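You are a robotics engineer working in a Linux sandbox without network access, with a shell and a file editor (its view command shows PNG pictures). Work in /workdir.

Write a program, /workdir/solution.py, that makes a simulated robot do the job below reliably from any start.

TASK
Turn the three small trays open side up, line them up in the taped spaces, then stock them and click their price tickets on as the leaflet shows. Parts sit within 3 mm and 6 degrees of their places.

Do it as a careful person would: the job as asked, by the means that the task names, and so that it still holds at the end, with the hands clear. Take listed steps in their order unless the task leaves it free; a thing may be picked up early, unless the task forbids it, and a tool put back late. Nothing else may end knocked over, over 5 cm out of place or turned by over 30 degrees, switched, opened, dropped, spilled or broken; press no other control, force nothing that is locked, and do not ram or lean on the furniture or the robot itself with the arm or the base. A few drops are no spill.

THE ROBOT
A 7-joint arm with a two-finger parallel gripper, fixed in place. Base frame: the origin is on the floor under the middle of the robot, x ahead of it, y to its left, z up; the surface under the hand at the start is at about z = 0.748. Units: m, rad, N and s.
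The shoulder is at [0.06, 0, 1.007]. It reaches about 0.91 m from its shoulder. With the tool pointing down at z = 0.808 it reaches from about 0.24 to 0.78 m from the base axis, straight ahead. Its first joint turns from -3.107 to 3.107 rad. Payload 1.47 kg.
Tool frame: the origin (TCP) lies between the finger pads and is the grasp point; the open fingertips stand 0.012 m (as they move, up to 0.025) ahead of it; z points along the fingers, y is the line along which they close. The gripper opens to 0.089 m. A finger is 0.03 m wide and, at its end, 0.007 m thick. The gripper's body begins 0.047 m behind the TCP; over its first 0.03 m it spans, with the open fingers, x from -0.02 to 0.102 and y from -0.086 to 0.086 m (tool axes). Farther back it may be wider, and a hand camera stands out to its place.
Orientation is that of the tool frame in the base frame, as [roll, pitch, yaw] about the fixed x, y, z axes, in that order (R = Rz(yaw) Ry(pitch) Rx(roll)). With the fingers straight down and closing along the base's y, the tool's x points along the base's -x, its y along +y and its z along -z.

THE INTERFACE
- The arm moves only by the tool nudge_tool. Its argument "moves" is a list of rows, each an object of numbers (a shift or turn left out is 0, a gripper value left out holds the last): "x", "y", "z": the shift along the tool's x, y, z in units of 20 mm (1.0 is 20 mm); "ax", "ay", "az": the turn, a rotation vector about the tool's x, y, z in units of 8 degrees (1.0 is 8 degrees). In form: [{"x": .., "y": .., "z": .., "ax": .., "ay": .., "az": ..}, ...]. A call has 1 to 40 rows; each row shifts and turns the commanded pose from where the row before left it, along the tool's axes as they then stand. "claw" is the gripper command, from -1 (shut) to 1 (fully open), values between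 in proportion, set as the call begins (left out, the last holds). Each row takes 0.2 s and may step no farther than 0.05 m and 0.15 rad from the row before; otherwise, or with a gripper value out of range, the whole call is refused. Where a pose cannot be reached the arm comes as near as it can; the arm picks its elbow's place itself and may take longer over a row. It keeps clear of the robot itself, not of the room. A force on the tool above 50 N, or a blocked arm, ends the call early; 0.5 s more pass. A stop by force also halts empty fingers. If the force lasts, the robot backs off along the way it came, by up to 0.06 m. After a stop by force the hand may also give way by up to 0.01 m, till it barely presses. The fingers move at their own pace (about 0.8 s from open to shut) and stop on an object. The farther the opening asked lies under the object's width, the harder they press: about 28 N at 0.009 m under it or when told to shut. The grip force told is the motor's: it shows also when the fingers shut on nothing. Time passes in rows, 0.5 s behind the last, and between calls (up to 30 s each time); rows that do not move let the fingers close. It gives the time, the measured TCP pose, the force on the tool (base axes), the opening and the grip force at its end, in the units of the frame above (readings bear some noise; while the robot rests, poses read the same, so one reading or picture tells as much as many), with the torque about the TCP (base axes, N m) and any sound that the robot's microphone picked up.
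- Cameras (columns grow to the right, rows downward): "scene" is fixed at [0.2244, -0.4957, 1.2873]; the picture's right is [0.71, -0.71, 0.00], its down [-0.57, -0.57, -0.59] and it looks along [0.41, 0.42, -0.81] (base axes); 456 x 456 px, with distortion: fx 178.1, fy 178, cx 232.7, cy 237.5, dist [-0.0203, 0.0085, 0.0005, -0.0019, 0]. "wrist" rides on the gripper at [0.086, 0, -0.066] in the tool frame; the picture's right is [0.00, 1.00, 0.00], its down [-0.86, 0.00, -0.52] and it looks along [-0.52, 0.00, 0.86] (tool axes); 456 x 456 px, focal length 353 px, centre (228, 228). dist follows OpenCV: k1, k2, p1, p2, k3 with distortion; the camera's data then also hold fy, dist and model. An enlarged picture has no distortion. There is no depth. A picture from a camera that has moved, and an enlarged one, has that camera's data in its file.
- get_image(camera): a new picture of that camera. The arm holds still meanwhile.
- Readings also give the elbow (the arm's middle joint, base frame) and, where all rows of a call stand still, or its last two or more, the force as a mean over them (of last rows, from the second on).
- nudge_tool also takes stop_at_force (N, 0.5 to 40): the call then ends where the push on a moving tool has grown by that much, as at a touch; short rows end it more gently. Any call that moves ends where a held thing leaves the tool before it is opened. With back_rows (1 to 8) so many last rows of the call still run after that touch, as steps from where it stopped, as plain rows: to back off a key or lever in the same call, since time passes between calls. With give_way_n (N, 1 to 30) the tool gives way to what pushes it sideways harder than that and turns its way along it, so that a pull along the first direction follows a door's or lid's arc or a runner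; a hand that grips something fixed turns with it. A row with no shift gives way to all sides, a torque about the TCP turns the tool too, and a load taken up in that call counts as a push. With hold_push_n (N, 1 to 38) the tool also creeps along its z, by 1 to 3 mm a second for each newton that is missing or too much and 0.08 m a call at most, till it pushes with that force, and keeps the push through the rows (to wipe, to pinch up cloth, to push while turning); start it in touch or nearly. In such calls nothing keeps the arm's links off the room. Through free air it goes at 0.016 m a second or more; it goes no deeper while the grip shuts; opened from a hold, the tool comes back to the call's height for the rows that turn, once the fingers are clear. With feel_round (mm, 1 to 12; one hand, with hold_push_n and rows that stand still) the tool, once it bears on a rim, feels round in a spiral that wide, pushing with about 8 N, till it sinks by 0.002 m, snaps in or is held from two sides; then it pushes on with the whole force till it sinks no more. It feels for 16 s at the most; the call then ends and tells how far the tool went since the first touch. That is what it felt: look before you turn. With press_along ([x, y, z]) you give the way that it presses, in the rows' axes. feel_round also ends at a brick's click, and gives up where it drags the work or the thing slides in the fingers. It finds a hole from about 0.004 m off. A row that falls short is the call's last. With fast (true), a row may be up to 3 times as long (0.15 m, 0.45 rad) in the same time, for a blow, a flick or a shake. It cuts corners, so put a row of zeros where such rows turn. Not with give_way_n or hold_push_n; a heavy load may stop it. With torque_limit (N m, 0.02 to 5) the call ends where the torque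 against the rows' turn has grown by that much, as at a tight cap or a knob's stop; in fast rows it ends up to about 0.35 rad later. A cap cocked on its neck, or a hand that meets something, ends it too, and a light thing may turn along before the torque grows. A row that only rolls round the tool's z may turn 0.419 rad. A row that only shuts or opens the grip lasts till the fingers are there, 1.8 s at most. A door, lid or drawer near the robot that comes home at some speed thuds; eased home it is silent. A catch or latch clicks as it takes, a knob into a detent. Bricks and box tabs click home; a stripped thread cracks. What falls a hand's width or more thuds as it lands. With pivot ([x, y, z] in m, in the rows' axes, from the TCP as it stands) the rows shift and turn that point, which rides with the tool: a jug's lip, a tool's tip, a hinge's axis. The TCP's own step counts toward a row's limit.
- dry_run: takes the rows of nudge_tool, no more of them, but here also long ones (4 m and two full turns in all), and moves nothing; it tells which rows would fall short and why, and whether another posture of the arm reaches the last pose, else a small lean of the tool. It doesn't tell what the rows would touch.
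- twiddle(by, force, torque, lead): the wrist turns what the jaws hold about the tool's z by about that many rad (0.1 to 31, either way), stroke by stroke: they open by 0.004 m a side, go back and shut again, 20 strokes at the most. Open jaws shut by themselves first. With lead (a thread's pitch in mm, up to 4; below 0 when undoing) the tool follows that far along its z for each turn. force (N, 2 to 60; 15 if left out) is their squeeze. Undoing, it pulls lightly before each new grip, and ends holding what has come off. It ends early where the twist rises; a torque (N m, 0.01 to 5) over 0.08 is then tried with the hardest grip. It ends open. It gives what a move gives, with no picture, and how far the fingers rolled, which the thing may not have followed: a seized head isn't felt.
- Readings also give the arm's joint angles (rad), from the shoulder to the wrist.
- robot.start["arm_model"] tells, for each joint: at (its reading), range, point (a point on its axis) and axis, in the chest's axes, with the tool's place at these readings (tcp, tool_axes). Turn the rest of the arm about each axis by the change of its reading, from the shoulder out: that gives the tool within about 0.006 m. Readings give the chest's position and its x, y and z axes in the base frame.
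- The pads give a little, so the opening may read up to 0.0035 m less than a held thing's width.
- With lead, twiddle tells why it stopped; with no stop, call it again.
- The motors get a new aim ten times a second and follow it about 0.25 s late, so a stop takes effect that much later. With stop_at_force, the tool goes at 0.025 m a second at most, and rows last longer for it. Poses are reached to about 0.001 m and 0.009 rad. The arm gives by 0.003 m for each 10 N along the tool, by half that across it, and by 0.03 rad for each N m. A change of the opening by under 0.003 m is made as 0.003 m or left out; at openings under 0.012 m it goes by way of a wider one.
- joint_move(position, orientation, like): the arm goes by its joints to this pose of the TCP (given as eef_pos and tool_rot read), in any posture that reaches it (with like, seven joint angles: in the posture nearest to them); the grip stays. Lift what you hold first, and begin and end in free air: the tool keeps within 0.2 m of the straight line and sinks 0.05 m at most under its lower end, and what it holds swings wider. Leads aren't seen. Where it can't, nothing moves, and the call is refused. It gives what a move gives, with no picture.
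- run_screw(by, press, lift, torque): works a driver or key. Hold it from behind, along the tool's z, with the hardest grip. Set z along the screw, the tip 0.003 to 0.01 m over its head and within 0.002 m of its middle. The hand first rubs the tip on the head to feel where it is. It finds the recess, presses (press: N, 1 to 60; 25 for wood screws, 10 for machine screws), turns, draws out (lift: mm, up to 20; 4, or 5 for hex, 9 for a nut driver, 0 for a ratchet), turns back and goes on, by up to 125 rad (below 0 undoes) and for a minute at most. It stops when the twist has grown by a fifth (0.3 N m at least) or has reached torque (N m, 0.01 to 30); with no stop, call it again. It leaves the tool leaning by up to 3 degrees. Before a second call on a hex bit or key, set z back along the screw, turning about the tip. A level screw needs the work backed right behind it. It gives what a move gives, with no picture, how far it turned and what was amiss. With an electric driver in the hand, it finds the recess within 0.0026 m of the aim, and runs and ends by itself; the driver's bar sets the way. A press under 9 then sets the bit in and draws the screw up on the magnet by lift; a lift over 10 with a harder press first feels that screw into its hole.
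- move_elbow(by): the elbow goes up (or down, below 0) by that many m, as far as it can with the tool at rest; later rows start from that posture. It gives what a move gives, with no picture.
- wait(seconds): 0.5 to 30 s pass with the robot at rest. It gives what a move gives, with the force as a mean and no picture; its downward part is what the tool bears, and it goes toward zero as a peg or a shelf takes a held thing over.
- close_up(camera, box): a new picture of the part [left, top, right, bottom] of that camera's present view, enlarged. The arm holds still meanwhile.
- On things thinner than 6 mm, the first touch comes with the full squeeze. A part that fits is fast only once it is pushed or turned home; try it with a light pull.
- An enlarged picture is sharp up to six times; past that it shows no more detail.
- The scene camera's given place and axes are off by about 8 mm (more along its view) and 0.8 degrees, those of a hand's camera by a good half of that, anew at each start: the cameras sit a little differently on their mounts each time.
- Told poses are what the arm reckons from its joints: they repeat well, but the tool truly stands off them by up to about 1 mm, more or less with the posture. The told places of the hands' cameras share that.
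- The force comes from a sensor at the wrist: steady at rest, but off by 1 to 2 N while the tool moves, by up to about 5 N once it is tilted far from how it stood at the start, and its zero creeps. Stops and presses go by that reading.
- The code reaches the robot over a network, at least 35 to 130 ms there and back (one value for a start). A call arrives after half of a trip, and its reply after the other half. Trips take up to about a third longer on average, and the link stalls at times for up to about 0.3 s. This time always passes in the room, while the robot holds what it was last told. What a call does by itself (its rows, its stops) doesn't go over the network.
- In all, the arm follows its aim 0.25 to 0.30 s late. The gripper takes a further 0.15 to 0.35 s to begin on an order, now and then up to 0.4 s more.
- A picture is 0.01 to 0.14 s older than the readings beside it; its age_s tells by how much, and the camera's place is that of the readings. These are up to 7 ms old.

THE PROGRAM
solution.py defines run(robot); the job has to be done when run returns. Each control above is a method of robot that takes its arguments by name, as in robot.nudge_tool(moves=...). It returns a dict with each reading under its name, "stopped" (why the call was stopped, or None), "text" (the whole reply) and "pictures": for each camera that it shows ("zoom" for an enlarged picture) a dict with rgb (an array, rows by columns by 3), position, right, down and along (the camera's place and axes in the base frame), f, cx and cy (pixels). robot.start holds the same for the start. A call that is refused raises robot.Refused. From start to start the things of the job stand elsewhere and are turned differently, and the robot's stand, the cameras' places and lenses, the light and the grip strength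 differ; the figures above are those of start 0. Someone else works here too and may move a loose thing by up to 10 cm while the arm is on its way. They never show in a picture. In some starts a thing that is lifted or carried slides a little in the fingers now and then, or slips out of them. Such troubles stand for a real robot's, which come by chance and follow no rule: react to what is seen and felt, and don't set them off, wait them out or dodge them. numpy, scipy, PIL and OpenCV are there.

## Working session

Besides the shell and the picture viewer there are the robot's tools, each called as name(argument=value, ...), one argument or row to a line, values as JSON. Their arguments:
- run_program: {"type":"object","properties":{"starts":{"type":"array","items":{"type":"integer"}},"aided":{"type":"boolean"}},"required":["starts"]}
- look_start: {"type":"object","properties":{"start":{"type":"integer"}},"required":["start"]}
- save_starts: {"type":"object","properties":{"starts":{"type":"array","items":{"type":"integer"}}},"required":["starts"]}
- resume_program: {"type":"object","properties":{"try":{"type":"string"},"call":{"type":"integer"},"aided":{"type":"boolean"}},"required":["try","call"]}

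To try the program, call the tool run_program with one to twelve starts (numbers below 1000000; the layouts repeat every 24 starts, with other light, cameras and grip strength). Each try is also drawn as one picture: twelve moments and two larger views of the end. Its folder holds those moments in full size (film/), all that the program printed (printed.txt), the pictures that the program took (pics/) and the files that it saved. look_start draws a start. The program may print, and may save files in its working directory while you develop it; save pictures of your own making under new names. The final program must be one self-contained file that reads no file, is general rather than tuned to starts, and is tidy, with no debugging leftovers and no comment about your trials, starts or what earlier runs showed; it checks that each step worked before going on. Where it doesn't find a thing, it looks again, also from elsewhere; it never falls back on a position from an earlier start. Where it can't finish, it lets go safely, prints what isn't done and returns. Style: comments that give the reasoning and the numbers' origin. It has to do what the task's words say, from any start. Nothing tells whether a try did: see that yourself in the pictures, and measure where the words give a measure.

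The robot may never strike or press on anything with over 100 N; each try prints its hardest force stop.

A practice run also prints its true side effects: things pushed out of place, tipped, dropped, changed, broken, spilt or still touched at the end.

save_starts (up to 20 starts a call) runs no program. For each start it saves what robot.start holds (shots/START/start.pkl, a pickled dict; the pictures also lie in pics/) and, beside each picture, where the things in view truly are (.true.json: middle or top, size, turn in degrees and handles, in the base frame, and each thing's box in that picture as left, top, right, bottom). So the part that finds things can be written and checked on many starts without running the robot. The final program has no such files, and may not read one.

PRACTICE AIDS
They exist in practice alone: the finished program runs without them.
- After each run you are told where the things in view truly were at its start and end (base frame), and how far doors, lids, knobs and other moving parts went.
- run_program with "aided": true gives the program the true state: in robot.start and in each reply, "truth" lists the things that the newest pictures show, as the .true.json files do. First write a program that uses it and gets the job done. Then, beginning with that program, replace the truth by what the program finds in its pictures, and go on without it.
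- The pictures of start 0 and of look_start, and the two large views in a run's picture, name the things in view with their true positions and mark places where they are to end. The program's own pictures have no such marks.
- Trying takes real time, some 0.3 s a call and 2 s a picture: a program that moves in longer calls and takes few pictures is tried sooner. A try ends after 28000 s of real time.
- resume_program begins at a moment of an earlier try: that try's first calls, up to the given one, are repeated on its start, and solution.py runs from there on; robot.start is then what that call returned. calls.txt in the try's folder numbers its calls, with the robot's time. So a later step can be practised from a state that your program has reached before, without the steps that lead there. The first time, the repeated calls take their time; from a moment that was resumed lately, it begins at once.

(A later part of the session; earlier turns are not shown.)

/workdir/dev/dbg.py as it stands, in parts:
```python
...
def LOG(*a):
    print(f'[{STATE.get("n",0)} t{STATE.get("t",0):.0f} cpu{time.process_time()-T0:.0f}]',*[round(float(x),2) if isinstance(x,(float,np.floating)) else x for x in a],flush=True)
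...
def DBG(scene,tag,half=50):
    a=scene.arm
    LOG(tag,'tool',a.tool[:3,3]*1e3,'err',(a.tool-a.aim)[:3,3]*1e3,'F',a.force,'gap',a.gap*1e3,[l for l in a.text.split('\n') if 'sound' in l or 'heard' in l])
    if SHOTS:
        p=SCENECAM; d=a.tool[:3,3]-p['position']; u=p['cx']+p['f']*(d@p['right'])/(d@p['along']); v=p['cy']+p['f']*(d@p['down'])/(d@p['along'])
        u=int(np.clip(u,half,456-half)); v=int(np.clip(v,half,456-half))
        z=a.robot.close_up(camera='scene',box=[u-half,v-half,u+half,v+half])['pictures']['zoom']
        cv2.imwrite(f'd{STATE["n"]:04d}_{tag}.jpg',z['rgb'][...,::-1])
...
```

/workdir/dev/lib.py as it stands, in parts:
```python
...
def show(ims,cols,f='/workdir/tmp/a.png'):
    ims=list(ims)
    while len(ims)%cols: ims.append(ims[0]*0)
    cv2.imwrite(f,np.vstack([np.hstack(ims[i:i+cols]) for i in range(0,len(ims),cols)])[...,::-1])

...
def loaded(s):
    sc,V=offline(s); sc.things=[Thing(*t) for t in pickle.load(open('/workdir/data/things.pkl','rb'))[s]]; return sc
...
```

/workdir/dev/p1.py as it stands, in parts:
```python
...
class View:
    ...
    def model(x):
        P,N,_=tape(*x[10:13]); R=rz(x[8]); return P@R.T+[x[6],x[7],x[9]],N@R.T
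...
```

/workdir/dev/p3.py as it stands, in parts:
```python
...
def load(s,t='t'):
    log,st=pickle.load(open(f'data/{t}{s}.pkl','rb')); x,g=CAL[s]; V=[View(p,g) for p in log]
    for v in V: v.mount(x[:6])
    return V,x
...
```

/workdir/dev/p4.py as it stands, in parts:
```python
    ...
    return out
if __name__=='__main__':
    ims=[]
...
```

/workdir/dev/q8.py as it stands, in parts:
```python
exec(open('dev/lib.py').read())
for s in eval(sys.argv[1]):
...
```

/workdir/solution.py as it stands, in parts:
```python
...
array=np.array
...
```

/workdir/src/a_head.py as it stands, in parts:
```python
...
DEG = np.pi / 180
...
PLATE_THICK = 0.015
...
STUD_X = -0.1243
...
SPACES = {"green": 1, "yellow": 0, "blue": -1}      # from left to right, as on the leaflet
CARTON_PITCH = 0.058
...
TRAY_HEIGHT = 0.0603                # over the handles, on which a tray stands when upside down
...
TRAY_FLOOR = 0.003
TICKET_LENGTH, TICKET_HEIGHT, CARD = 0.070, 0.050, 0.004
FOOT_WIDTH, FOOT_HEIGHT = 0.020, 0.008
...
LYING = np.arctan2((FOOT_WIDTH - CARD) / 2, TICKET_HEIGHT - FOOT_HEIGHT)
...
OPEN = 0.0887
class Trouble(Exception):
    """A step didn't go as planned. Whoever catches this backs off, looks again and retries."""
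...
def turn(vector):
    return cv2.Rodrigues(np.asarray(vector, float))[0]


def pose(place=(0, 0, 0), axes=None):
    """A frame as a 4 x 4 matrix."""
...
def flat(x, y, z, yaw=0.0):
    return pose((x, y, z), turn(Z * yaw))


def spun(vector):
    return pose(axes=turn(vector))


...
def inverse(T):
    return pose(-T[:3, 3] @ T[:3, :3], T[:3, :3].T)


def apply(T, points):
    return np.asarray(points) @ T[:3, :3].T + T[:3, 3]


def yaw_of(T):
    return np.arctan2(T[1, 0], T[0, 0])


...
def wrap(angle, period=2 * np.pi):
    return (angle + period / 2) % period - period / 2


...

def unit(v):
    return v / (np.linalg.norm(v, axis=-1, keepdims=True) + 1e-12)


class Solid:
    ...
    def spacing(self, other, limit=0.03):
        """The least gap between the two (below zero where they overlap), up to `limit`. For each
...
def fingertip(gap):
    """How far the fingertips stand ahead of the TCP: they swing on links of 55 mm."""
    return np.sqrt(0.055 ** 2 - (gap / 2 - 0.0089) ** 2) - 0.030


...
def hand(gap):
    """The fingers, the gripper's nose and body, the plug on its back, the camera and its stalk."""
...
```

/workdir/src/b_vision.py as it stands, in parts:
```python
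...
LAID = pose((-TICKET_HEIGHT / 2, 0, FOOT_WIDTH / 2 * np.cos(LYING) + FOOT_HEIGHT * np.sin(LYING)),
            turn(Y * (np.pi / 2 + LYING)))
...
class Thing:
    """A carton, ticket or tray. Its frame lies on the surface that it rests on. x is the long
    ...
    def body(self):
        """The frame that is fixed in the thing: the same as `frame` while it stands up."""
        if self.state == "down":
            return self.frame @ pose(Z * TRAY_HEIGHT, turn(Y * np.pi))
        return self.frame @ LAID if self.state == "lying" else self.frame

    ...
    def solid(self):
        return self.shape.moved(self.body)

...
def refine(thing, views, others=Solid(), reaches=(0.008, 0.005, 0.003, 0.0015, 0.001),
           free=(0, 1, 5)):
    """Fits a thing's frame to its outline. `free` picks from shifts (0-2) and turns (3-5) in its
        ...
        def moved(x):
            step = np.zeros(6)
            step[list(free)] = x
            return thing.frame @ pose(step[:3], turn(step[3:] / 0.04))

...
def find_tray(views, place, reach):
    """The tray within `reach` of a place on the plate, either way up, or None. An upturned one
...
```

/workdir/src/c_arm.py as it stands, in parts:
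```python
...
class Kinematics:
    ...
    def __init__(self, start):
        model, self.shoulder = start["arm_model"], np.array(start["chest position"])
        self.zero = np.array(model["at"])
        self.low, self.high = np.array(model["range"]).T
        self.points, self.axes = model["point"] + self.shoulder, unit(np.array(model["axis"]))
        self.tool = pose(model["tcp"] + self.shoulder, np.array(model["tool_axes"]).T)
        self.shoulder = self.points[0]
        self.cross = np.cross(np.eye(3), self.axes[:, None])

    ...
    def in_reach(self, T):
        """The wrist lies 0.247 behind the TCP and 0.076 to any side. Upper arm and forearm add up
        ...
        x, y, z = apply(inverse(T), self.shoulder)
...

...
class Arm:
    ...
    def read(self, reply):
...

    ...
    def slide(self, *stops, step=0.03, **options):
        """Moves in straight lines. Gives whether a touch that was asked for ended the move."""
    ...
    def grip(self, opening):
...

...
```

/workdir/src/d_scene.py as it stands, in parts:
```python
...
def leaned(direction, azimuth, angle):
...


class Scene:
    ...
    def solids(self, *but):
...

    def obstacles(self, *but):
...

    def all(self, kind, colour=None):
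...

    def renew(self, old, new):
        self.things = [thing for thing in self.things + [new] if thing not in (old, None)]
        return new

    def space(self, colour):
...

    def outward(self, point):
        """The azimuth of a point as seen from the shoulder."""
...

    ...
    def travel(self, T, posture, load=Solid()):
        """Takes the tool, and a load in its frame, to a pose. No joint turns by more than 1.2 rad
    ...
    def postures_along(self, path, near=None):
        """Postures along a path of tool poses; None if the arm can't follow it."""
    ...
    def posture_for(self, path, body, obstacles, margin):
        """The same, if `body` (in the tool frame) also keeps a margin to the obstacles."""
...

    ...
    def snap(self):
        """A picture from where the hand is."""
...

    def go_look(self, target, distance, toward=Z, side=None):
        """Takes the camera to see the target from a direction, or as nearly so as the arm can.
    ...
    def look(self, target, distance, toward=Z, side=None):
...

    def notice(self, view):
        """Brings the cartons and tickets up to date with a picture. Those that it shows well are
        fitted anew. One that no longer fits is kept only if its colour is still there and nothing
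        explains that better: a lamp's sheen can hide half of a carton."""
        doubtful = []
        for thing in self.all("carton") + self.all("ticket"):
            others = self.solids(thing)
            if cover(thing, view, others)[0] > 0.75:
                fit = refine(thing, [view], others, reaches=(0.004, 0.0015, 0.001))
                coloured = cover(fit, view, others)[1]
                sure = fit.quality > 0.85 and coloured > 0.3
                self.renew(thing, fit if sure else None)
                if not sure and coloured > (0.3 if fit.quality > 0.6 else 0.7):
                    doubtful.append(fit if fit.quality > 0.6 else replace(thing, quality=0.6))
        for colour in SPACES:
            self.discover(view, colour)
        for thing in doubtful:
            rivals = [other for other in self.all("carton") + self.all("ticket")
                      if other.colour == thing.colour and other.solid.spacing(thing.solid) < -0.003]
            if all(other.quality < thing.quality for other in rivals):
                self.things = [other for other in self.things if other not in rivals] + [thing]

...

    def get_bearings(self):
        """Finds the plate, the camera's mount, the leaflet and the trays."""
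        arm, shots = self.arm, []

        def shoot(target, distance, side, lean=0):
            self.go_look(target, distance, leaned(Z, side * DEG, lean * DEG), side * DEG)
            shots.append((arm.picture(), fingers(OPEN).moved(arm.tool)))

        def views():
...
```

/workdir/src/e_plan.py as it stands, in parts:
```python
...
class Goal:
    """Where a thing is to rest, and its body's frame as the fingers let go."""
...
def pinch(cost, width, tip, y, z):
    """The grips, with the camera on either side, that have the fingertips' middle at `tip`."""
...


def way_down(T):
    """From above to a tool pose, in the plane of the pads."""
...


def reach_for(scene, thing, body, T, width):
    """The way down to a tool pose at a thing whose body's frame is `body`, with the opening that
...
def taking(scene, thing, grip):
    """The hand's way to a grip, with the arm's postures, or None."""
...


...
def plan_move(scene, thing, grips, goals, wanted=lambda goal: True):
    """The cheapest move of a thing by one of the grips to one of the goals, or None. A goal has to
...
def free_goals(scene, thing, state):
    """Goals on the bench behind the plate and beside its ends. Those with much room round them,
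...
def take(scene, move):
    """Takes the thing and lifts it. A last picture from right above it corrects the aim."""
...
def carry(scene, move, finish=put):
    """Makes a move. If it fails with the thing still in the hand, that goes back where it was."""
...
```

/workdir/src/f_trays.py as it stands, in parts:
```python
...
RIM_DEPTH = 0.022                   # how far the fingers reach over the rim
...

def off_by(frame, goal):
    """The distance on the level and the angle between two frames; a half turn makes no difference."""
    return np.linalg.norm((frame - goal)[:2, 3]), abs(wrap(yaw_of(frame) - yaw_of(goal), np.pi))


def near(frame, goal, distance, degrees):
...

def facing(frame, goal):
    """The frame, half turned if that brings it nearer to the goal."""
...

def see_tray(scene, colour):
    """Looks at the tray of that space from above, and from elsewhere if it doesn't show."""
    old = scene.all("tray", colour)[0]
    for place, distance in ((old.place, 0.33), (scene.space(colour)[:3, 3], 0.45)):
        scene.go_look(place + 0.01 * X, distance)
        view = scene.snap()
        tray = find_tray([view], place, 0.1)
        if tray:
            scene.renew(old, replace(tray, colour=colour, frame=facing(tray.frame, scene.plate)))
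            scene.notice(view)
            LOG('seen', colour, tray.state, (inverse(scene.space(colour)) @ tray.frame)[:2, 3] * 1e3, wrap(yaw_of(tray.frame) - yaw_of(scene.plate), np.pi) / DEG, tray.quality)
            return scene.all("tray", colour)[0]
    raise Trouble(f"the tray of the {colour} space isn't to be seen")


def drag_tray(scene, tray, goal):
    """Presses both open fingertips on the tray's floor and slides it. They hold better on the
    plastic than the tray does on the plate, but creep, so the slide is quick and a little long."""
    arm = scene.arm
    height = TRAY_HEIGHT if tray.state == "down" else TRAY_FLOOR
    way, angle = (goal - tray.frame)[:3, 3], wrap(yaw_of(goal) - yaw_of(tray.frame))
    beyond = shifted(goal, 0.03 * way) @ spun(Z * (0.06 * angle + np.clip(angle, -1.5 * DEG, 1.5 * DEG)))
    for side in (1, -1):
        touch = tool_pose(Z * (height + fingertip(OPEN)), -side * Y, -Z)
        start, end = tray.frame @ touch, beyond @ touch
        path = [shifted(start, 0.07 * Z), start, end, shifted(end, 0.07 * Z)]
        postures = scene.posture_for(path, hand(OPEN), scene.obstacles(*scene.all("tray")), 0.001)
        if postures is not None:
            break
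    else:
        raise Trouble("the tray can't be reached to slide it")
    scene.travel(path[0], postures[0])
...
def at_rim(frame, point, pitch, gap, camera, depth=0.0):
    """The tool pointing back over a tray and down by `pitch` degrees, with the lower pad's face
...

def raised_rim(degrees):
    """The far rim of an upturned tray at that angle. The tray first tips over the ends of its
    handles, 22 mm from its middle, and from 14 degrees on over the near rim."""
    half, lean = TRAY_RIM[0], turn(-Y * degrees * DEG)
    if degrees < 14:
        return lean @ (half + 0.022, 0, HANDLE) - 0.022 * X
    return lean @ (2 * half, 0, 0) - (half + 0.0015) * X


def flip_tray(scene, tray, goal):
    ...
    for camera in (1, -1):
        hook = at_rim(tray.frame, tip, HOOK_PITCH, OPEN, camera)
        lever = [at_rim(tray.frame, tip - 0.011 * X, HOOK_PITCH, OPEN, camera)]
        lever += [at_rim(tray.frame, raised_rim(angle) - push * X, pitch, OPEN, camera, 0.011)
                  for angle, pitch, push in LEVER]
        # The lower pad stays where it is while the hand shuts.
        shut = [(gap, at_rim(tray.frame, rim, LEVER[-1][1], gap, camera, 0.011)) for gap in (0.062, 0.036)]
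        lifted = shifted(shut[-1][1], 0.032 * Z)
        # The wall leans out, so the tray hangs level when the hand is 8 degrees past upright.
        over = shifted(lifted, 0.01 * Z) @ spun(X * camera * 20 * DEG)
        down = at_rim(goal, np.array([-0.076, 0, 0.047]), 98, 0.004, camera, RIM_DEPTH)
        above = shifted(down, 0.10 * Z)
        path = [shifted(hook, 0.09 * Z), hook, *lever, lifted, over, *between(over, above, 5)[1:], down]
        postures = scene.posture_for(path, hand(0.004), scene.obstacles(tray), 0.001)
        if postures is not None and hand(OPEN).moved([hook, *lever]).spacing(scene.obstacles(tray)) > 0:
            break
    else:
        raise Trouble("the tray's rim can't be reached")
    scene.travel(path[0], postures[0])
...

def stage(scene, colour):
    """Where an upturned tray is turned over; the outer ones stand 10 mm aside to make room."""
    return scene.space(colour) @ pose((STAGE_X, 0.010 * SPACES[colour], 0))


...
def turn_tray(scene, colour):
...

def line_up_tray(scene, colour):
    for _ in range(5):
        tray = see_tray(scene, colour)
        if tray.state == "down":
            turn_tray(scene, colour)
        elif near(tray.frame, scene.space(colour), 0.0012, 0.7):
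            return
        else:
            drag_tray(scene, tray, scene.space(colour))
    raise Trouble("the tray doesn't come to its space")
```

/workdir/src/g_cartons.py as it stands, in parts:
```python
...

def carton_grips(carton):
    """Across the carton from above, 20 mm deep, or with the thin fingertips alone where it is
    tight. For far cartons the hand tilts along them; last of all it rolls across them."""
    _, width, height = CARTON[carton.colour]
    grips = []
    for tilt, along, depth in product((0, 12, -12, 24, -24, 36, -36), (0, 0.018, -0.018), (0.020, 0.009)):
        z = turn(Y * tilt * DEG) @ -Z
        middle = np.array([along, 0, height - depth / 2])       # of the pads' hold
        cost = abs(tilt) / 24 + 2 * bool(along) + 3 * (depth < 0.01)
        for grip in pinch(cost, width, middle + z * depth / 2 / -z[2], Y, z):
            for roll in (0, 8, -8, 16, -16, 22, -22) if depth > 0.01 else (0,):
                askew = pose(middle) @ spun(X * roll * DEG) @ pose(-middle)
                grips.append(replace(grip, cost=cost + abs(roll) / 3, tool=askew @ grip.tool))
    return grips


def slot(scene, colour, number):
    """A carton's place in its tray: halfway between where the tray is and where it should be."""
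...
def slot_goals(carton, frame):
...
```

View /workdir/tmp/a.png

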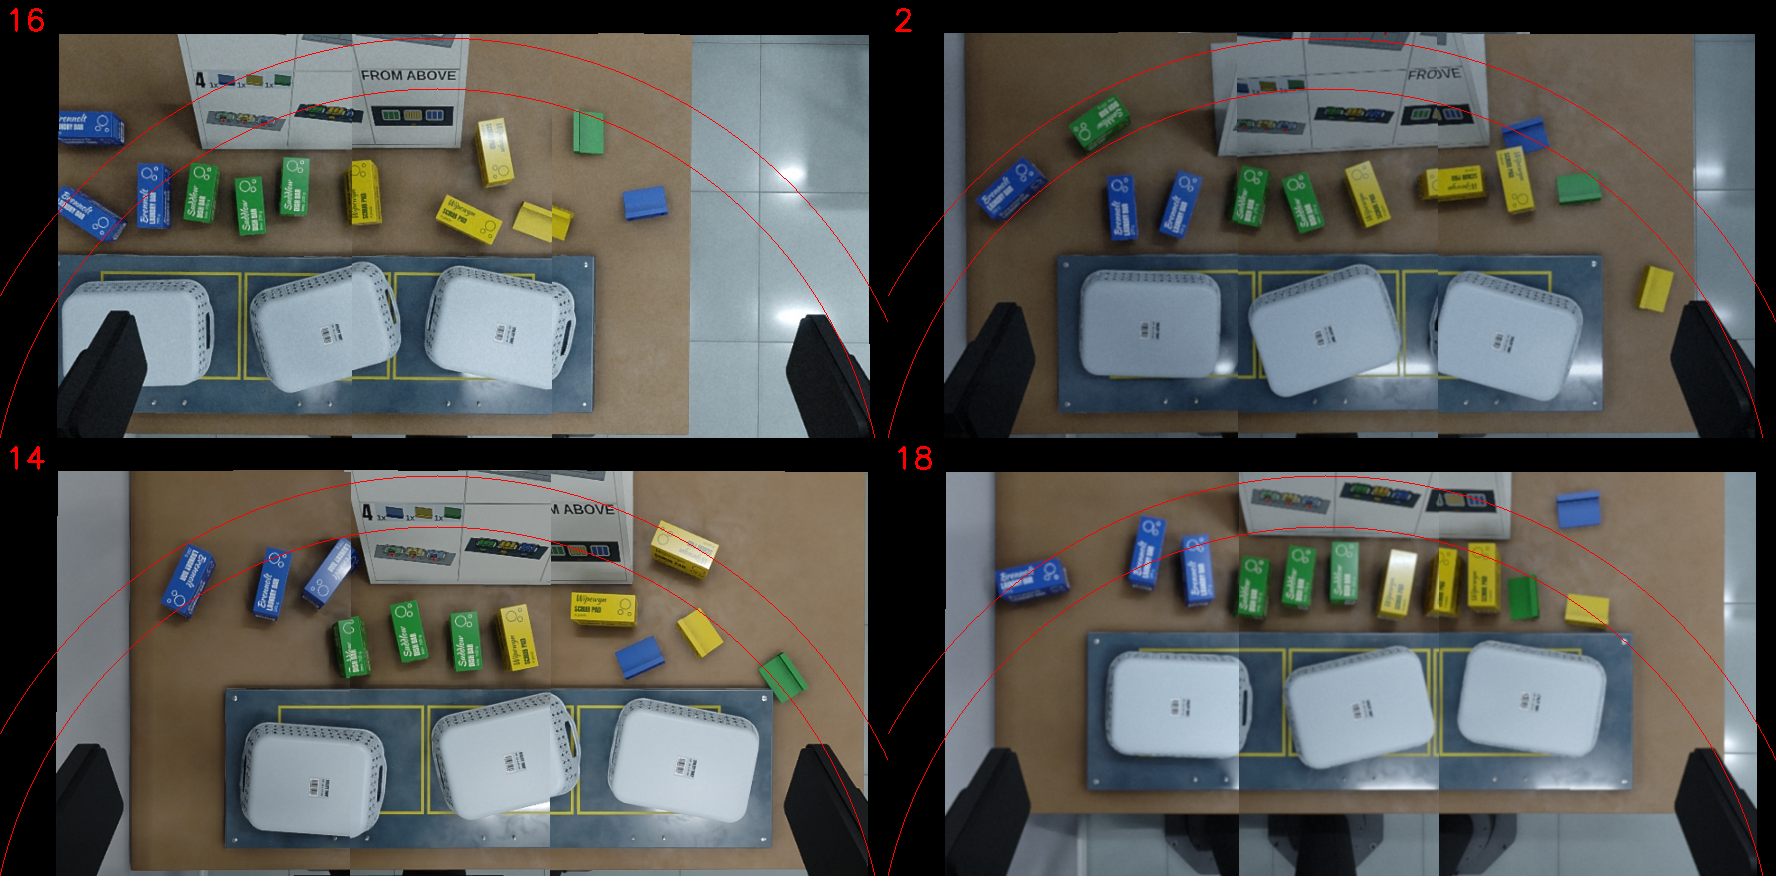

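```bash
cd /workdir && python - <<'E'
s=open('src/f_trays.py').read()
# move the small frame helpers to the geometry part
a=s.index('def off_by('); b=s.index('def see_tray(')
helpers=s[a:b]; s=s[:a]+s[b:]
h=open('src/a_head.py').read()
h=h.replace('def unit(v):',helpers+'def unit(v):'); open('src/a_head.py','w').write(h)
old=s[s.index('def see_tray('):s.index('def drag_tray(')]
s=s.replace(old,'''def see_tray(scene, colour):
    """Looks at the tray of that space from above, and from elsewhere if it doesn't show."""
    old, middle = scene.all("tray", colour)[0], scene.space(colour)[:3, 3]
    for place, distance, lean in ((old.place, 0.33, 0), (middle, 0.42, 12), (middle, 0.42, -15)):
        scene.go_look(place + 0.01 * X, distance, leaned(Z, 0, lean * DEG))
        view = scene.snap()
        tray = refine(old, [view], reaches=(0.003, 0.0015, 0.001))
        if tray.quality < 0.9:
            tray = find_tray([view], place, 0.1)
        if tray:
            tray = scene.renew(old, replace(tray, colour=colour, frame=facing(tray.frame, scene.plate)))
            scene.notice(view)
            LOG('seen', colour, tray.state, (inverse(scene.space(colour)) @ tray.frame)[:2, 3] * 1e3, wrap(yaw_of(tray.frame) - yaw_of(scene.plate), np.pi) / DEG, tray.quality)
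            return tray
    raise Trouble(f"the tray of the {colour} space isn't to be seen")


''')
s=s.replace('''    """Presses both open fingertips on the tray's floor and slides it. They hold better on the
    plastic than the tray does on the plate, but creep, so the slide is quick and a little long."""
    arm = scene.arm
    height = TRAY_HEIGHT if tray.state == "down" else TRAY_FLOOR
''','''    """Presses both open fingertips on an upturned tray and slides it. They hold better on the
    plastic than the tray does on the plate, but creep, so the slide is quick and a little long."""
    arm = scene.arm
''').replace('Z * (height + fingertip(OPEN))','Z * (TRAY_HEIGHT + fingertip(OPEN))')
s=s.replace('''        # The wall leans out, so the tray hangs level when the hand is 8 degrees past upright.
''','').replace('down = at_rim(goal, np.array([-0.076, 0, 0.047]), 98, 0.004, camera, RIM_DEPTH)','down = on_wall(goal, camera)')
s=s.replace('''def raised_rim(''','''def on_wall(frame, camera):
    """The tool holding an upright tray's near wall, which leans out by 8 degrees."""
    return at_rim(frame, np.array([-0.075, 0, 0.047]), 98, 0.004, camera, RIM_DEPTH)


def raised_rim(''')
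s=s.replace('''def stage(scene, colour):''','''def shift_tray(scene, tray, goal):
    """Pinches a long wall of an upright tray and slides it to the goal."""
    arm, opening = scene.arm, 0.018
    for half, camera in product((np.eye(4), spun(Z * np.pi)), (1, -1)):
        start, end = on_wall(tray.frame @ half, camera), on_wall(goal @ half, camera)
        path = [start @ pose(-0.07 * Z), start, end, end @ pose(-0.07 * Z)]
        postures = scene.posture_for(path, hand(opening), scene.obstacles(tray), 0.001)
        if postures is not None:
            break
    else:
        raise Trouble("the tray's wall can't be reached")
    scene.travel(path[0], postures[0])
    arm.grip(opening)
    arm.slide(start @ pose(-0.032 * Z))
    if arm.slide(start, step=0.004, stop_at_force=4):
        raise Trouble("the fingers met something at the tray's wall")
    arm.grip(0)
    DBG(scene, 'pinched')
    if arm.slide(end, step=0.003, stop_at_force=12):
        raise Trouble("the tray is caught on something")
    DBG(scene, 'shifted')
    arm.grip(opening)
    scene.renew(tray, replace(tray, frame=goal))
    arm.slide(path[-1], step=0.015)


def stage(scene, colour):''')
old=s[s.index('def line_up_tray('):]
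s=s.replace(old,'''def line_up_tray(scene, colour):
    """The tray has to be within 3 mm, and pictures are true to about half a millimetre."""
    for allowed in (0.0016, 0.0016, 0.0020, 0.0024, 0.0024):
        tray = see_tray(scene, colour)
        if tray.state == "down":
            turn_tray(scene, colour)
        elif near(tray.frame, scene.space(colour), allowed, 1.2):
            return
        else:
            shift_tray(scene, tray, scene.space(colour))
    raise Trouble("the tray doesn't come to its space")

''')
open('src/f_trays.py','w').write(s)

s=open('src/g_cartons.py').read()
s=s.replace('''    for tilt, along, depth in product((0, 12, -12, 24, -24, 36, -36), (0, 0.018, -0.018), (0.020, 0.009)):''','''    for tilt, along, depth in product(range(-60, 61, 12), (0, 0.02, -0.02), (0.020, 0.009)):''')
s+='''
def carton_at(scene, colour, frame):
    """The carton of that colour that is nearer to this place than to the next, or None."""
    return next((carton for carton in scene.all("carton", colour)
                 if near(carton.frame, frame, CARTON_PITCH / 2 - 0.002, 45)), None)


def fetch_carton(scene, colour, frame):
    """Brings the loose carton that is easiest to take. If none can be brought in one move, one is
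    first set down where it can be taken from straight above."""
    def loose():
        placed = [carton_at(scene, colour, slot(scene, colour, number)) for number in SLOTS]
        return [carton for carton in scene.all("carton", colour) if carton not in placed]

    def easiest(cartons):
        for goals_of in (lambda carton: slot_goals(carton, frame), lambda carton: free_goals(scene, carton, "up")):
            moves = [plan_move(scene, carton, carton_grips(carton), goals_of(carton)) for carton in cartons]
            if any(moves):
                return min(filter(None, moves), key=lambda move: move.cost)
        return None

    scene.search(loose, f"a {colour} carton")
    move = easiest(loose())
    place = (move.thing if move else loose()[0]).place
    scene.look(place, 0.30)
    seen = [carton for carton in loose() if np.linalg.norm(carton.place - place) < 0.04]
    if not seen:
        scene.look(place, 0.45)
        raise Trouble(f"the {colour} carton isn't where it was")
    move = easiest(seen)
    if move:
        carry(scene, move)
    else:
        make_room(scene, seen[0].solid, 0.04, seen[0])


def stock_tray(scene, colour):
    """Fills the middle place first, and puts a carton right before the next one stands beside it.
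    A carton has to be within 3 mm and 6 degrees; the aim is half of that."""
    for tries in range(12):
        line_up_tray(scene, colour)
        frames = [slot(scene, colour, number) for number in SLOTS]
        places = [(frame, carton_at(scene, colour, frame)) for frame in frames]
        allowed = 0.0015 if tries < 6 else 0.0022
        LOG('stock', colour, [((inverse(frame) @ carton.frame)[:2, 3] * 1e3, round(float(off_by(frame, carton.frame)[1] / DEG), 1), round(carton.quality, 2)) for frame, carton in places if carton])
        wrong = [(frame, carton) for frame, carton in places
                 if not (carton and near(carton.frame, frame, allowed, 3))]
        if not wrong:
            return
        frame, carton = min(wrong, key=lambda place: place[1] is None)
        filled = Thing("carton", colour, "up", frame).solid
        if any(thing.solid.spacing(filled) < 0.002 for thing in scene.loose(carton)):
            make_room(scene, filled, 0.002, carton)
        elif carton:
            move = plan_move(scene, carton, carton_grips(carton), slot_goals(carton, frame))
            if move:
                carry(scene, move)
            else:
                make_room(scene, carton.solid, 0.02, carton)
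        else:
            fetch_carton(scene, colour, frame)
    raise Trouble(f"the {colour} cartons don't come to their places")

'''
s=s.replace('def carton_grips(','SLOTS = (0, 1, -1)\n\n\ndef carton_grips(')
open('src/g_cartons.py','w').write(s)

s=open('src/d_scene.py').read()
s=s.replace('''    def renew(self''','''    def loose(self, *but):
        return [thing for thing in self.things if thing.kind != "tray" and thing not in but]

    def renew(self''')
s=s.replace('for thing in self.all("carton") + self.all("ticket"):','for thing in self.loose():').replace('for other in self.all("carton") + self.all("ticket")','for other in self.loose()')
s=s.replace('''    def get_bearings(self):''','''    def search(self, found, name):
        """Looks over the whole bench, then at a slant (which moves a lamp's sheen), till `found`."""
        for toward, x in product((Z, leaned(Z, 1.0, -0.3)), (0.20, -0.02, 0.36)):
            for y in np.linspace(0.5, -0.5, 6):
                if found():
                    return
                self.look(apply(self.plate, (x, y, 0)), 0.42, toward)
        if not found():
            raise Trouble(f"{name} isn't to be found")

    def get_bearings(self):''')
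open('src/d_scene.py','w').write(s)
E
cat > src/h_tickets.py <<'E'

# --------------------------------------------------------------------------------- the tickets

# A lying ticket is taken by its ends and stood up on the bench, then taken by the faces of its
# card and pressed on the studs. Its label is on the +x side of its body.
SKIM = 0.0015       # how near a fingertip's corner comes to the bench
FINGER_HALF = 0.015


def pressing_grips():
    """By the card's faces, with the fingertips on the foot: they can't slip under the push."""
    return pinch(0, CARD, Z * (FOOT_HEIGHT + 0.001), X, -Z)


def raising_grips():
    """By the ends, from a slant, so that the hand leans the other way once the ticket stands. One
    corner of the fingertips skims the bench before, the other one after."""
    grips = []
    for tilt in (60, 52, 44, 36, 28):
        turned = turn(-Y * (np.pi / 2 + LYING - tilt * DEG))
        z, edge = turned @ -Z, turned @ X * FINGER_HALF
        height = SKIM + edge[2]
        lying_up = LAID[2, :3]
        x = (SKIM - LAID[2, 3] - lying_up @ (edge + height * Z)) / lying_up[0]
        grips += pinch(abs(tilt - 50) / 16, TICKET_LENGTH, np.array([x, 0, height]), Y, z)
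    return grips


def ticket_grips(ticket):
    """Grips for moving a ticket as it is: by its ends, or else across its card or its foot."""
    grips = []
    for tilt in np.arange(-60, 61, 15) * DEG:
        cost, corner = abs(tilt) * 2, FINGER_HALF * abs(np.sin(tilt))
        if ticket.state == "up":
            grips += pinch(cost, CARD, Z * (FOOT_HEIGHT + SKIM + corner), X, turn(X * tilt) @ -Z)
            grips += pinch(cost + 1, TICKET_LENGTH, Z * (SKIM + corner), Y, turn(Y * tilt) @ -Z)
        else:
            # The fingertips' lower corner goes under the foot; level, they cover foot and card.
            z, edge = turn(Y * tilt) @ -Z, turn(Y * tilt) @ X
            tip = np.array([-0.017 - 0.012 * np.sign(tilt) * edge[0], 0, SKIM + corner])
            grips += pinch(cost, TICKET_LENGTH, apply(inverse(LAID), tip), Y, z @ LAID[:3, :3])
            tip = np.array([-CARD / 2 - SKIM - corner, 0, FOOT_HEIGHT / 2])
            grips += pinch(cost + 2, FOOT_HEIGHT, tip, Z, turn(Z * tilt) @ X)
    return grips


def standing_goals(scene, ticket):
    """On a free spot. It may be let go leaning: it falls back on its foot from up to 30 degrees."""
    edge = X * FOOT_WIDTH / 2
    return [Goal(goal.cost + lean / 10, goal.thing, goal.body @ pose(edge) @ spun(Y * lean * DEG) @ pose(-edge))
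            for goal in free_goals(scene, ticket, "up") for lean in (0, 7, 14)]


def make_room(scene, solid, gap, *but):
    """Sets the nearest loose thing that is within `gap` of a solid down on a free spot."""
    for thing in sorted(scene.loose(*but), key=lambda thing: thing.solid.spacing(solid, gap)):
        if thing.solid.spacing(solid, gap) < gap:
            grips = carton_grips(thing) if thing.kind == "carton" else ticket_grips(thing)
            move = plan_move(scene, thing, grips, free_goals(scene, thing, thing.state),
                             lambda goal: goal.thing.solid.spacing(solid, 1) > gap + 0.02)
            if move:
                return carry(scene, move)
    raise Trouble("there is no room for the hand")

E
cat > dev/q9.py <<'E'
exec(open('dev/lib.py').read())
for s in eval(sys.argv[1]):
    sc=loaded(s); t0=time.time()
    for c in SPACES:
        sc.renew(sc.all('tray',c)[0],Thing('tray',c,'up',sc.space(c)))
        for t,k in zip(sc.all('carton',c),SLOTS): sc.renew(t,replace(t,frame=slot(sc,c,k)))
    out=[]
    def d(m): return f'{m.grip.cost:.1f}/{m.take.cost:.1f}/{m.put.cost:.1f}/g{m.goal.cost:.1f} w{m.grip.width*1e3:.0f} t{np.arccos(-m.take.path[-1][2,2])/DEG:.0f}>{np.arccos(-m.put.path[-1][2,2])/DEG:.0f}'
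    for t in sc.all('ticket'):
        o=t.colour[0]+':'
        if t.state=='lying':
            m=plan_move(sc,t,raising_grips(),standing_goals(sc,t))
            if not m:
                def ok(goal):
                    return any(taking(sc,goal.thing,g) for g in raising_grips())
                sc.renew(t,None)
                m=plan_move(sc,t,ticket_grips(t),free_goals(sc,t,'lying'),ok)
                if not m: out.append(o+'NONE'); continue
                o+='move '+d(m)+' '; t=sc.renew(t,m.goal.thing)
                m=plan_move(sc,t,raising_grips(),standing_goals(sc,t))
                if not m: out.append(o+'NORAISE'); continue
            o+='raise '+d(m); t=sc.renew(t,m.goal.thing)
        f=sc.space(t.colour)@flat(STUD_X,0,0,np.pi)
        m=plan_move(sc,t,pressing_grips(),[Goal(0,replace(t,frame=f),f)])
        o+=f' click {m.cost:.1f}' if m else ' NOCLICK'
        if m: sc.renew(t,m.goal.thing)
        out.append(o)
    print(s,' | '.join(out),round(time.time()-t0,1),flush=True)
E
python dev/q8.py "[16]"; timeout 550 python dev/q9.py "range(20)"
```

```text
16 g:0.0/0.0/0.0 g:0.0/0.0/2.2 g:0.0/0.0/2.2 y:0.0/0.0/0.0 y:0.0/0.0/2.0 y:0.0/0.0/2.0 b:0.5/0.0/0.0 b:1.0/0.0/2.0 b:NONE r=[0.872] 1.5
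0 b:move 1.0/2.4/0.0/g0.6 w70 t30>30 raise 1.4/0.5/0.0/g2.3 w70 t28>73 click 2.0 | g:raise 0.1/0.0/0.0/g1.7 w70 t52>49 click 2.0 | y:NONE 0.8
1 g:raise 1.4/0.5/0.0/g1.0 w70 t28>73 click 2.0 | y:move 1.0/0.0/0.0/g0.7 w70 t30>30 raise 1.4/0.5/0.0/g1.4 w70 t28>73 NOCLICK | b:raise 0.1/0.0/0.0/g2.2 w70 t52>35 click 2.0 1.0
2 g:move 0.0/0.0/0.0/g0.6 w70 t0>0 raise 0.9/0.0/0.0/g0.3 w70 t36>65 click 2.0 | b:raise 0.9/0.0/0.0/g0.7 w70 t36>65 click 2.0 | y:move 0.0/0.0/0.0/g0.6 w70 t0>0 raise 0.1/0.0/0.0/g0.1 w70 t52>49 NOCLICK 0.9
3 g:move 3.0/2.1/2.1/g1.0 w8 t32>32 raise 1.4/0.0/0.0/g1.3 w70 t28>66 click 2.0 | y:move 2.1/0.0/0.0/g1.5 w70 t60>60 raise 1.4/0.0/0.0/g1.4 w70 t28>66 click 2.0 | b:move 0.0/0.0/0.0/g0.8 w70 t0>0 raise 1.4/0.0/0.0/g1.4 w70 t28>66 click 2.0 3.2
4 g:raise 0.4/0.0/0.0/g1.7 w70 t44>57 click 2.0 | y:move 0.0/0.0/0.0/g0.4 w70 t0>0 raise 0.9/0.0/0.0/g0.3 w70 t36>65 click 2.0 | b:raise 0.9/0.0/0.0/g0.2 w70 t36>65 click 2.0 0.9
5 g:move 0.0/0.0/0.0/g0.7 w70 t0>0 raise 0.9/0.0/0.0/g0.4 w70 t36>65 click 2.0 | y:move 1.6/0.0/0.0/g1.5 w70 t45>45 raise 0.9/0.0/0.0/g0.3 w70 t36>65 click 2.0 | b:move 0.5/0.0/0.0/g0.9 w70 t15>15 raise 0.9/1.0/0.0/g0.4 w70 t36>65 click 2.0 2.1
6 g:move 3.0/2.1/2.1/g0.5 w8 t32>32 raise 0.9/0.0/0.0/g1.4 w70 t36>65 click 2.0 | b:move 0.0/0.0/0.0/g0.4 w70 t0>0 raise 0.9/0.0/0.0/g1.4 w70 t36>65 click 2.0 | y:move 2.5/2.1/2.1/g0.8 w8 t18>18 raise 0.6/0.0/0.0/g0.7 w70 t60>34 NOCLICK 6.7
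7 b:raise 0.1/0.0/0.0/g2.2 w70 t52>49 click 2.0 | g:move 1.0/0.0/0.0/g1.5 w70 t30>30 raise 1.4/0.5/0.0/g2.4 w70 t28>73 click 2.0 | y:raise 0.9/0.0/0.0/g1.2 w70 t36>65 click 2.0 1.4
8 g:raise 0.6/0.0/0.0/g1.4 w70 t60>34 click 2.0 | b: click 2.0 | y:move 0.0/0.0/0.0/g0.6 w70 t0>0 raise 0.9/0.0/0.0/g0.4 w70 t36>65 click 2.0 1.0
9 g:raise 1.4/0.0/0.0/g1.8 w70 t28>73 click 2.0 | y:move 3.0/2.1/2.1/g1.0 w8 t32>32 raise 1.4/0.5/0.0/g2.3 w70 t28>73 click 2.0 | b:raise 0.9/0.0/0.0/g1.3 w70 t36>65 click 2.0 3.8
10 y:move 2.5/2.1/2.1/g0.7 w8 t18>18 raise 0.9/0.0/0.0/g1.8 w70 t36>65 click 2.0 | b:raise 1.4/0.0/0.0/g1.5 w70 t28>73 click 2.0 | g:raise 0.1/0.0/0.0/g1.6 w70 t52>49 click 2.0 3.8
11 b:move 0.0/0.0/0.0/g0.9 w70 t0>0 raise 1.4/0.0/0.0/g1.5 w70 t28>73 click 2.0 | y:move 3.6/2.2/2.2/g1.3 w8 t46>46 raise 0.1/0.0/0.0/g0.3 w70 t52>49 click 2.0 1.8
12 y:move 1.0/0.0/0.0/g0.9 w70 t30>30 raise 1.4/0.5/0.0/g1.7 w70 t28>73 click 2.0 | b:raise 0.9/0.0/0.0/g0.8 w70 t36>65 click 2.0 | g:raise 0.1/0.0/0.0/g0.8 w70 t52>49 click 2.0 0.7
13 g:raise 0.1/0.0/0.0/g1.5 w70 t52>49 click 2.0 | b:move 2.0/2.1/2.1/g0.6 w8 t11>11 raise 1.4/0.5/0.0/g1.4 w70 t28>73 click 2.0 5.4
14 y:move 0.0/0.0/0.0/g0.8 w70 t0>0 raise 0.9/0.2/0.0/g0.3 w70 t36>65 click 2.0 | b:raise 0.9/0.5/0.0/g0.6 w70 t36>65 click 2.0 | g:move 0.5/0.0/0.0/g1.1 w70 t15>15 raise 1.4/0.0/0.0/g1.1 w70 t28>66 click 2.0 2.0
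15 b:raise 0.9/0.0/0.0/g0.5 w70 t36>65 click 2.0 | g:move 3.0/2.1/2.1/g1.0 w8 t32>32 raise 1.4/0.5/0.0/g1.8 w70 t28>73 click 2.0 | y:raise 0.1/0.0/0.0/g0.9 w70 t52>49 click 2.0 3.8
16 y:raise 1.4/0.5/0.0/g2.2 w70 t28>73 click 2.0 | g:move 0.0/0.0/0.0/g0.5 w70 t0>0 raise 0.9/0.0/0.0/g0.3 w70 t36>65 click 2.0 | b:move 0.0/0.0/0.0/g0.4 w70 t0>0 raise 0.9/0.0/0.0/g0.1 w70 t36>65 click 2.0 1.2
17 g:raise 0.9/0.0/0.0/g0.6 w70 t36>65 click 2.0 | y:raise 0.9/0.0/0.0/g1.6 w70 t36>65 click 2.0 | b:move 1.0/0.0/0.0/g1.4 w70 t30>30 raise 1.4/0.5/0.0/g2.0 w70 t28>73 click 2.0 1.3
18 b:NONE | y:move 0.5/0.0/0.0/g1.4 w70 t15>15 raise 0.6/1.0/0.0/g1.4 w70 t60>34 click 2.0 | g:raise 0.4/1.0/0.0/g2.0 w70 t44>57 click 2.0 1.1
19 g:move 1.0/1.3/0.0/g1.1 w70 t30>30 raise 1.4/0.5/0.0/g2.4 w70 t28>73 click 2.0 | b:move 3.6/2.2/2.2/g1.3 w8 t46>46 raise 1.4/0.5/0.0/g2.4 w70 t28>73 click 2.0 | y:move 1.6/0.0/0.0/g1.8 w70 t45>45 raise 0.9/0.0/0.0/g0.6 w70 t36>65 click 2.0 3.5
```

```bash
cd /workdir && cat > dev/q10.py <<'E'
exec(open('dev/lib.py').read())
def prep(s):
    sc=loaded(s)
    for c in SPACES:
        sc.renew(sc.all('tray',c)[0],Thing('tray',c,'up',sc.space(c)))
        for t,k in zip(sc.all('carton',c),SLOTS): sc.renew(t,replace(t,frame=slot(sc,c,k)))
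    return sc
if __name__=='__main__':
  sc=prep(1); t=sc.all('ticket','yellow')[0]
  f=sc.space(t.colour)@flat(STUD_X,0,0,np.pi); print(f[:3,3],sc.arm.model.low,sc.arm.model.high)
  for g in pressing_grips():
    r=reach_for(sc,t,f,f@g.held,g.width); print(r and (r.opening,r.cost))
    print(sc.arm.model.postures(r.path[0],sc.arm.posture)); print(sc.postures_along(r.path))
  for s,c in ((0,'yellow'),(18,'blue')):
    sc=prep(s); t=sc.all('ticket',c)[0]; print(s,apply(inverse(sc.plate),t.place),yaw_of(t.frame)/DEG,sc.outward(t.place)/DEG)
    for g in ticket_grips(t):
        T=t.body@g.tool; p=way_down(T)
        print(round(g.cost,1),g.width,sc.arm.model.in_reach(T),sc.arm.model.in_reach(p[0]),'ground',round(hand(g.width).moved(T).spacing(sc.ground)*1e3,1),'others',round(hand(round(min(OPEN,g.width+0.008),4)).moved(p).spacing(sc.solids(t)+sc.walls)*1e3,1),bool(taking(sc,t,g)))
E
python dev/q10.py
```

```text
[ 0.28 -0.01  0.76] [-3.05 -2.02 -3.05 -0.05 -3.05 -1.66 -3.05] [3.05 2.06 3.05 3.16 3.05 3.11 3.05]
(0.028, np.float64(0.9999999999999905))
[array([ 0.21, -0.91, -0.27,  3.  , -0.24,  1.05,  1.74]), array([-0.79, -1.16,  0.79,  2.95,  0.75,  1.3 ,  0.92])]
[[-0.79 -1.16  0.79  2.95  0.75  1.3   0.92]
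 [-0.78 -1.13  0.85  2.98  0.8   1.24  0.92]
 [-0.77 -1.09  0.9   3.01  0.85  1.18  0.91]
 [-0.77 -1.04  0.97  3.03  0.92  1.1   0.9 ]
 [-0.78 -0.97  1.04  3.04  0.98  1.02  0.89]
 [-0.81 -0.89  1.12  3.05  1.05  0.93  0.86]]
(0.028, np.float64(0.9999999999999905))
[array([ 0.21, -0.91, -0.26,  3.  , -0.24,  1.04, -1.41]), array([-0.76, -1.14,  0.77,  2.95,  0.72,  1.28, -2.2 ])]
[[-0.76 -1.14  0.77  2.95  0.72  1.28 -2.2 ]
 [-0.75 -1.11  0.82  2.98  0.77  1.22 -2.2 ]
 [-0.75 -1.06  0.88  3.01  0.83  1.15 -2.21]
 [-0.75 -1.01  0.94  3.03  0.89  1.07 -2.22]
 [-0.76 -0.94  1.    3.05  0.95  0.99 -2.23]
 [-0.78 -0.85  1.08  3.06  1.02  0.89 -2.25]]
0 [ 0.14 -0.3  -0.02] 4.125429534751158 -40.395050835142364
2.1 0.07 True True ground -39.4 others -34.7 False
2.1 0.07 True True ground -9.1 others -34.7 False
4.1 0.008 True True ground -26.0 others -9.3 False
4.1 0.008 True True ground 0.2 others -9.3 False
1.6 0.07 True True ground -25.2 others -27.8 False
1.6 0.07 True True ground -6.3 others -26.1 False
3.6 0.008 True True ground -8.7 others 2.6 False
3.6 0.008 True True ground 0.2 others 2.6 False
1.0 0.07 True True ground -3.1 others -20.4 False
1.0 0.07 True True ground -3.1 others -1.0 False
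3.0 0.008 True True ground 0.1 others 4.6 False
3.0 0.008 True True ground 0.1 others 4.6 False
0.5 0.07 True True ground 0.2 others -15.6 False
0.5 0.07 True True ground 0.2 others 13.0 False
2.5 0.008 True True ground 0.1 others 7.0 False
2.5 0.008 True True ground 0.1 others 7.0 False
0.0 0.07 True True ground -7.8 others 9.9 False
0.0 0.07 True True ground -7.8 others 21.6 False
2.0 0.008 True True ground 0.1 others 8.8 False
2.0 0.008 True True ground 0.1 others 8.8 False
0.5 0.07 True True ground -10.4 others 15.4 False
0.5 0.07 True True ground -10.4 others 15.4 False
2.5 0.008 True False ground 0.5 others 10.7 False
2.5 0.008 True False ground 0.5 others 10.7 False
1.0 0.07 False False ground -6.8 others 18.6 False
1.0 0.07 False False ground -6.8 others 10.0 False
3.0 0.008 False False ground 0.5 others 10.0 False
3.0 0.008 False False ground 0.5 others 10.0 False
1.6 0.07 False False ground -3.0 others 18.3 False
1.6 0.07 False False ground -10.2 others -15.8 False
3.6 0.008 False False ground 0.5 others 9.3 False
3.6 0.008 False False ground -0.7 others 9.3 False
2.1 0.07 False False ground 0.8 others -0.6 False
2.1 0.07 False False ground -39.4 others -23.9 False
4.1 0.008 False False ground 0.4 others 9.0 False
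4.1 0.008 False False ground -26.0 others 7.6 False
18 [ 0.32 -0.35 -0.02] -173.18114878783268 -28.17183032333882
2.1 0.07 False False ground -39.4 others 13.7 False
2.1 0.07 False False ground 1.5 others 13.7 False
4.1 0.008 False False ground -26.0 others 30.0 False
4.1 0.008 False False ground 12.0 others 30.0 False
1.6 0.07 False False ground -10.2 others 16.0 False
1.6 0.07 False False ground 1.5 others 16.0 False
3.6 0.008 False False ground 3.9 others 30.0 False
3.6 0.008 False False ground 12.0 others 30.0 False
1.0 0.07 False False ground 1.5 others 19.1 False
1.0 0.07 False False ground 1.5 others 19.1 False
3.0 0.008 False False ground 12.0 others 30.0 False
3.0 0.008 False False ground 12.0 others 30.0 False
0.5 0.07 False False ground 1.5 others 22.8 False
0.5 0.07 False False ground 1.5 others 22.8 False
2.5 0.008 False False ground 12.0 others 30.0 False
2.5 0.008 False False ground 12.0 others 30.0 False
0.0 0.07 False False ground 1.5 others 25.1 False
0.0 0.07 False False ground 1.5 others 25.1 False
2.0 0.008 False False ground 12.0 others 30.0 False
2.0 0.008 False False ground 12.0 others 5.5 False
0.5 0.07 False False ground 1.5 others 25.9 False
0.5 0.07 False False ground 1.5 others 25.9 False
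2.5 0.008 False False ground 12.0 others 18.7 False
2.5 0.008 False False ground 12.0 others -17.6 False
1.0 0.07 False False ground 1.5 others 28.4 False
1.0 0.07 False False ground 1.5 others 28.4 False
3.0 0.008 False False ground 12.0 others -8.3 False
3.0 0.008 False False ground 12.0 others -36.2 False
1.6 0.07 False False ground 1.5 others 30.0 False
1.6 0.07 False False ground -10.2 others 17.2 False
3.6 0.008 False False ground 12.0 others -34.5 False
3.6 0.008 False False ground 3.9 others -49.7 False
2.1 0.07 False False ground 1.5 others 26.7 False
2.1 0.07 False False ground -39.4 others 0.7 False
4.1 0.008 False False ground 12.0 others -57.3 False
4.1 0.008 False False ground -26.0 others -57.3 False
```

```bash
cd /workdir && python - <<'E'
s=open('src/h_tickets.py').read()
old=s[s.index('def ticket_grips('):s.index('def standing_goals(')]
s=s.replace(old,'''def ticket_grips(ticket):
    """Grips for moving a ticket as it is: by its ends, or else across its card or its foot."""
    grips = []
    for tilt in np.arange(-60, 61, 15) * DEG:
        cost, corner = abs(tilt) * 2, FINGER_HALF * abs(np.sin(tilt))
        z, edge = turn(Y * tilt) @ -Z, turn(Y * tilt) @ X
        if ticket.state == "up":
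            grips += pinch(cost + 1, TICKET_LENGTH, Z * (SKIM + corner), Y, z)
            for y in (0, 0.02, -0.02):
                tip = np.array([0, y, FOOT_HEIGHT + SKIM + corner])
                grips += pinch(cost + 50 * abs(y), CARD, tip, X, turn(X * tilt) @ -Z)
            continue
        for shift in (0, 0.008, 0.016, 0.024):
            # Unshifted, the fingertips' lower corner goes under the foot.
            tip = np.array([shift - 0.017 - 0.012 * np.sign(tilt) * edge[0], 0, SKIM + corner])
            grips += pinch(cost + 100 * shift, TICKET_LENGTH, apply(inverse(LAID), tip), Y, z @ LAID[:3, :3])
        for y, over in product((0, 0.02, -0.02), (SKIM, 2 * SKIM)):
            tip = np.array([-CARD / 2 - over - corner, y, FOOT_HEIGHT / 2])
            grips += pinch(cost + 1000 * over + 50 * abs(y), FOOT_HEIGHT, tip, Z, turn(Z * tilt) @ X)
    return grips


''')
open('src/h_tickets.py','w').write(s)
s=open('dev/q9.py').read()
s=s.replace("standing_goals(sc,t))","standing_goals(sc,t),ok2)").replace("        o=t.colour[0]+':'","        o=t.colour[0]+':'; ok2=lambda goal: any(taking(sc,goal.thing,g) for g in pressing_grips())")
s=s.replace("        if t.state=='lying':\n","        sc.renew(t,None)\n        if t.state=='lying':\n").replace("t=sc.renew(t,m.goal.thing)","t=m.goal.thing")
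open('dev/q9.py','w').write(s)
E
timeout 550 python dev/q9.py "[0,1,2,6,18]"; python - <<'E'
exec(open('dev/q10.py').read().split("if __name__")[0])
sc=loaded(16)
for c in SPACES: sc.renew(sc.all('tray',c)[0],Thing('tray',c,'up',sc.space(c)))
t=max(sc.all('carton'),key=lambda t:np.hypot(*t.place[:2])); sc.things=sc.all('tray')+[t]
G=carton_grips(t); print(len(G))
for g in G:
    T=t.body@g.tool
    if sc.arm.model.in_reach(T): print(round(g.cost,1),g.tool[:3,3]*1e3,g.tool[:3,2],bool(taking(sc,t,g)))
m=plan_move(sc,t,G,free_goals(sc,t,'up')); print(m and m.cost)
E
```

```text
0 b:move 1.0/2.4/0.0/g0.6 w70 t30>30 raise 1.4/0.5/0.0/g2.3 w70 t28>73 click 2.0 | g:raise 0.1/0.0/0.0/g1.7 w70 t52>49 click 2.0 | y:move 1.3/0.0/0.0/g0.6 w70 t15>15 raise 1.4/0.0/0.0/g1.1 w70 t28>66 click 2.0 1.8
1 g:raise 1.4/0.5/0.0/g1.0 w70 t28>73 click 2.0 | y:move 1.0/0.0/0.0/g0.7 w70 t30>30 raise 1.4/0.5/0.0/g1.4 w70 t28>73 NOCLICK | b:raise 0.1/0.0/0.0/g0.7 w70 t52>49 click 2.0 0.6
2 g:move 0.0/0.0/0.0/g0.6 w70 t0>0 raise 0.9/0.0/0.0/g0.3 w70 t36>65 click 2.0 | b:raise 0.9/0.0/0.0/g0.7 w70 t36>65 click 2.0 | y:move 0.0/0.0/0.0/g0.6 w70 t0>0 raise 0.1/0.0/0.0/g0.1 w70 t52>49 NOCLICK 1.1
6 g:move 4.0/1.4/1.4/g0.5 w8 t32>32 raise 0.9/0.0/0.0/g1.4 w70 t36>65 click 2.0 | b:move 0.0/0.0/0.0/g0.4 w70 t0>0 raise 0.9/0.0/0.0/g1.4 w70 t36>65 click 2.0 | y:move 3.5/1.4/1.4/g0.8 w8 t18>18 raise 1.4/0.5/0.0/g1.4 w70 t28>73 NOCLICK 22.2
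18 b:NONE | y:move 0.5/0.0/0.0/g1.4 w70 t15>15 raise 0.6/1.0/0.0/g1.4 w70 t60>34 click 2.0 | g:raise 0.4/1.0/0.0/g2.0 w70 t44>57 click 2.0 1.2
528
None
```

```bash
cd /workdir && python - <<'E'
exec(open('dev/q10.py').read().split("if __name__")[0])
sc=prep(1); t=sc.all('ticket','yellow')[0]; sc.renew(t,None); t=replace(t,state='up',frame=sc.plate@flat(0.19,0,-PLATE_THICK,0))
f=sc.space(t.colour)@flat(STUD_X,0,0,np.pi); M=sc.arm.model
print(M.points,M.axes,M.zero)
for g in pressing_grips():
    tk=taking(sc,t,g); print('take',tk.postures[0])
    r=reach_for(sc,t,f,f@g.held,g.width)
    print(M.postures(r.path[0],tk.postures[0])); P=sc.postures_along(r.path,tk.postures[0]); print(P)
    print(M.postures(r.path[-1],tk.postures[0]))
st=pickle.load(open('shots/1/start.pkl','rb')); print(st['arm_model']['range'])
E
```

```text
[[ 0.06 -0.    1.01]
 [ 0.06 -0.    1.01]
 [ 0.07 -0.16  1.25]
 [ 0.12 -0.14  1.27]
 [ 0.39  0.09  1.27]
 [ 0.39  0.09  1.27]
 [ 0.44  0.14  1.18]] [[ 0.    0.    1.  ]
 [-1.   -0.07  0.  ]
 [ 0.04 -0.55  0.83]
 [-0.57  0.67  0.47]
 [ 0.69  0.7  -0.17]
 [-0.71  0.7  -0.  ]
 [ 0.   -0.   -1.  ]] [ 1.64 -0.59 -1.03  2.09 -0.5   1.4  -2.35]
take [ 0.1   0.32 -0.12  1.95  0.05  0.87 -1.61]
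[array([ 0.03, -0.89, -0.07,  3.  , -0.06,  1.02,  1.59])]
None
[array([-0.67, -0.74,  0.94,  3.07,  0.88,  0.78,  0.98])]
take [ 0.1   0.32 -0.12  1.95  0.05  0.87  1.53]
[array([ 0.09, -0.89, -0.12,  3.  , -0.11,  1.03, -1.51])]
None
[array([ 0.63, -0.75, -0.95,  3.07, -0.89,  0.79, -1.02])]
[[-3.05433, 3.05433], [-2.02458, 2.05949], [-3.05433, 3.05433], [-0.05236, 3.15905], [-3.05433, 3.05433], [-1.65806, 3.10669], [-3.05433, 3.05433]]
```

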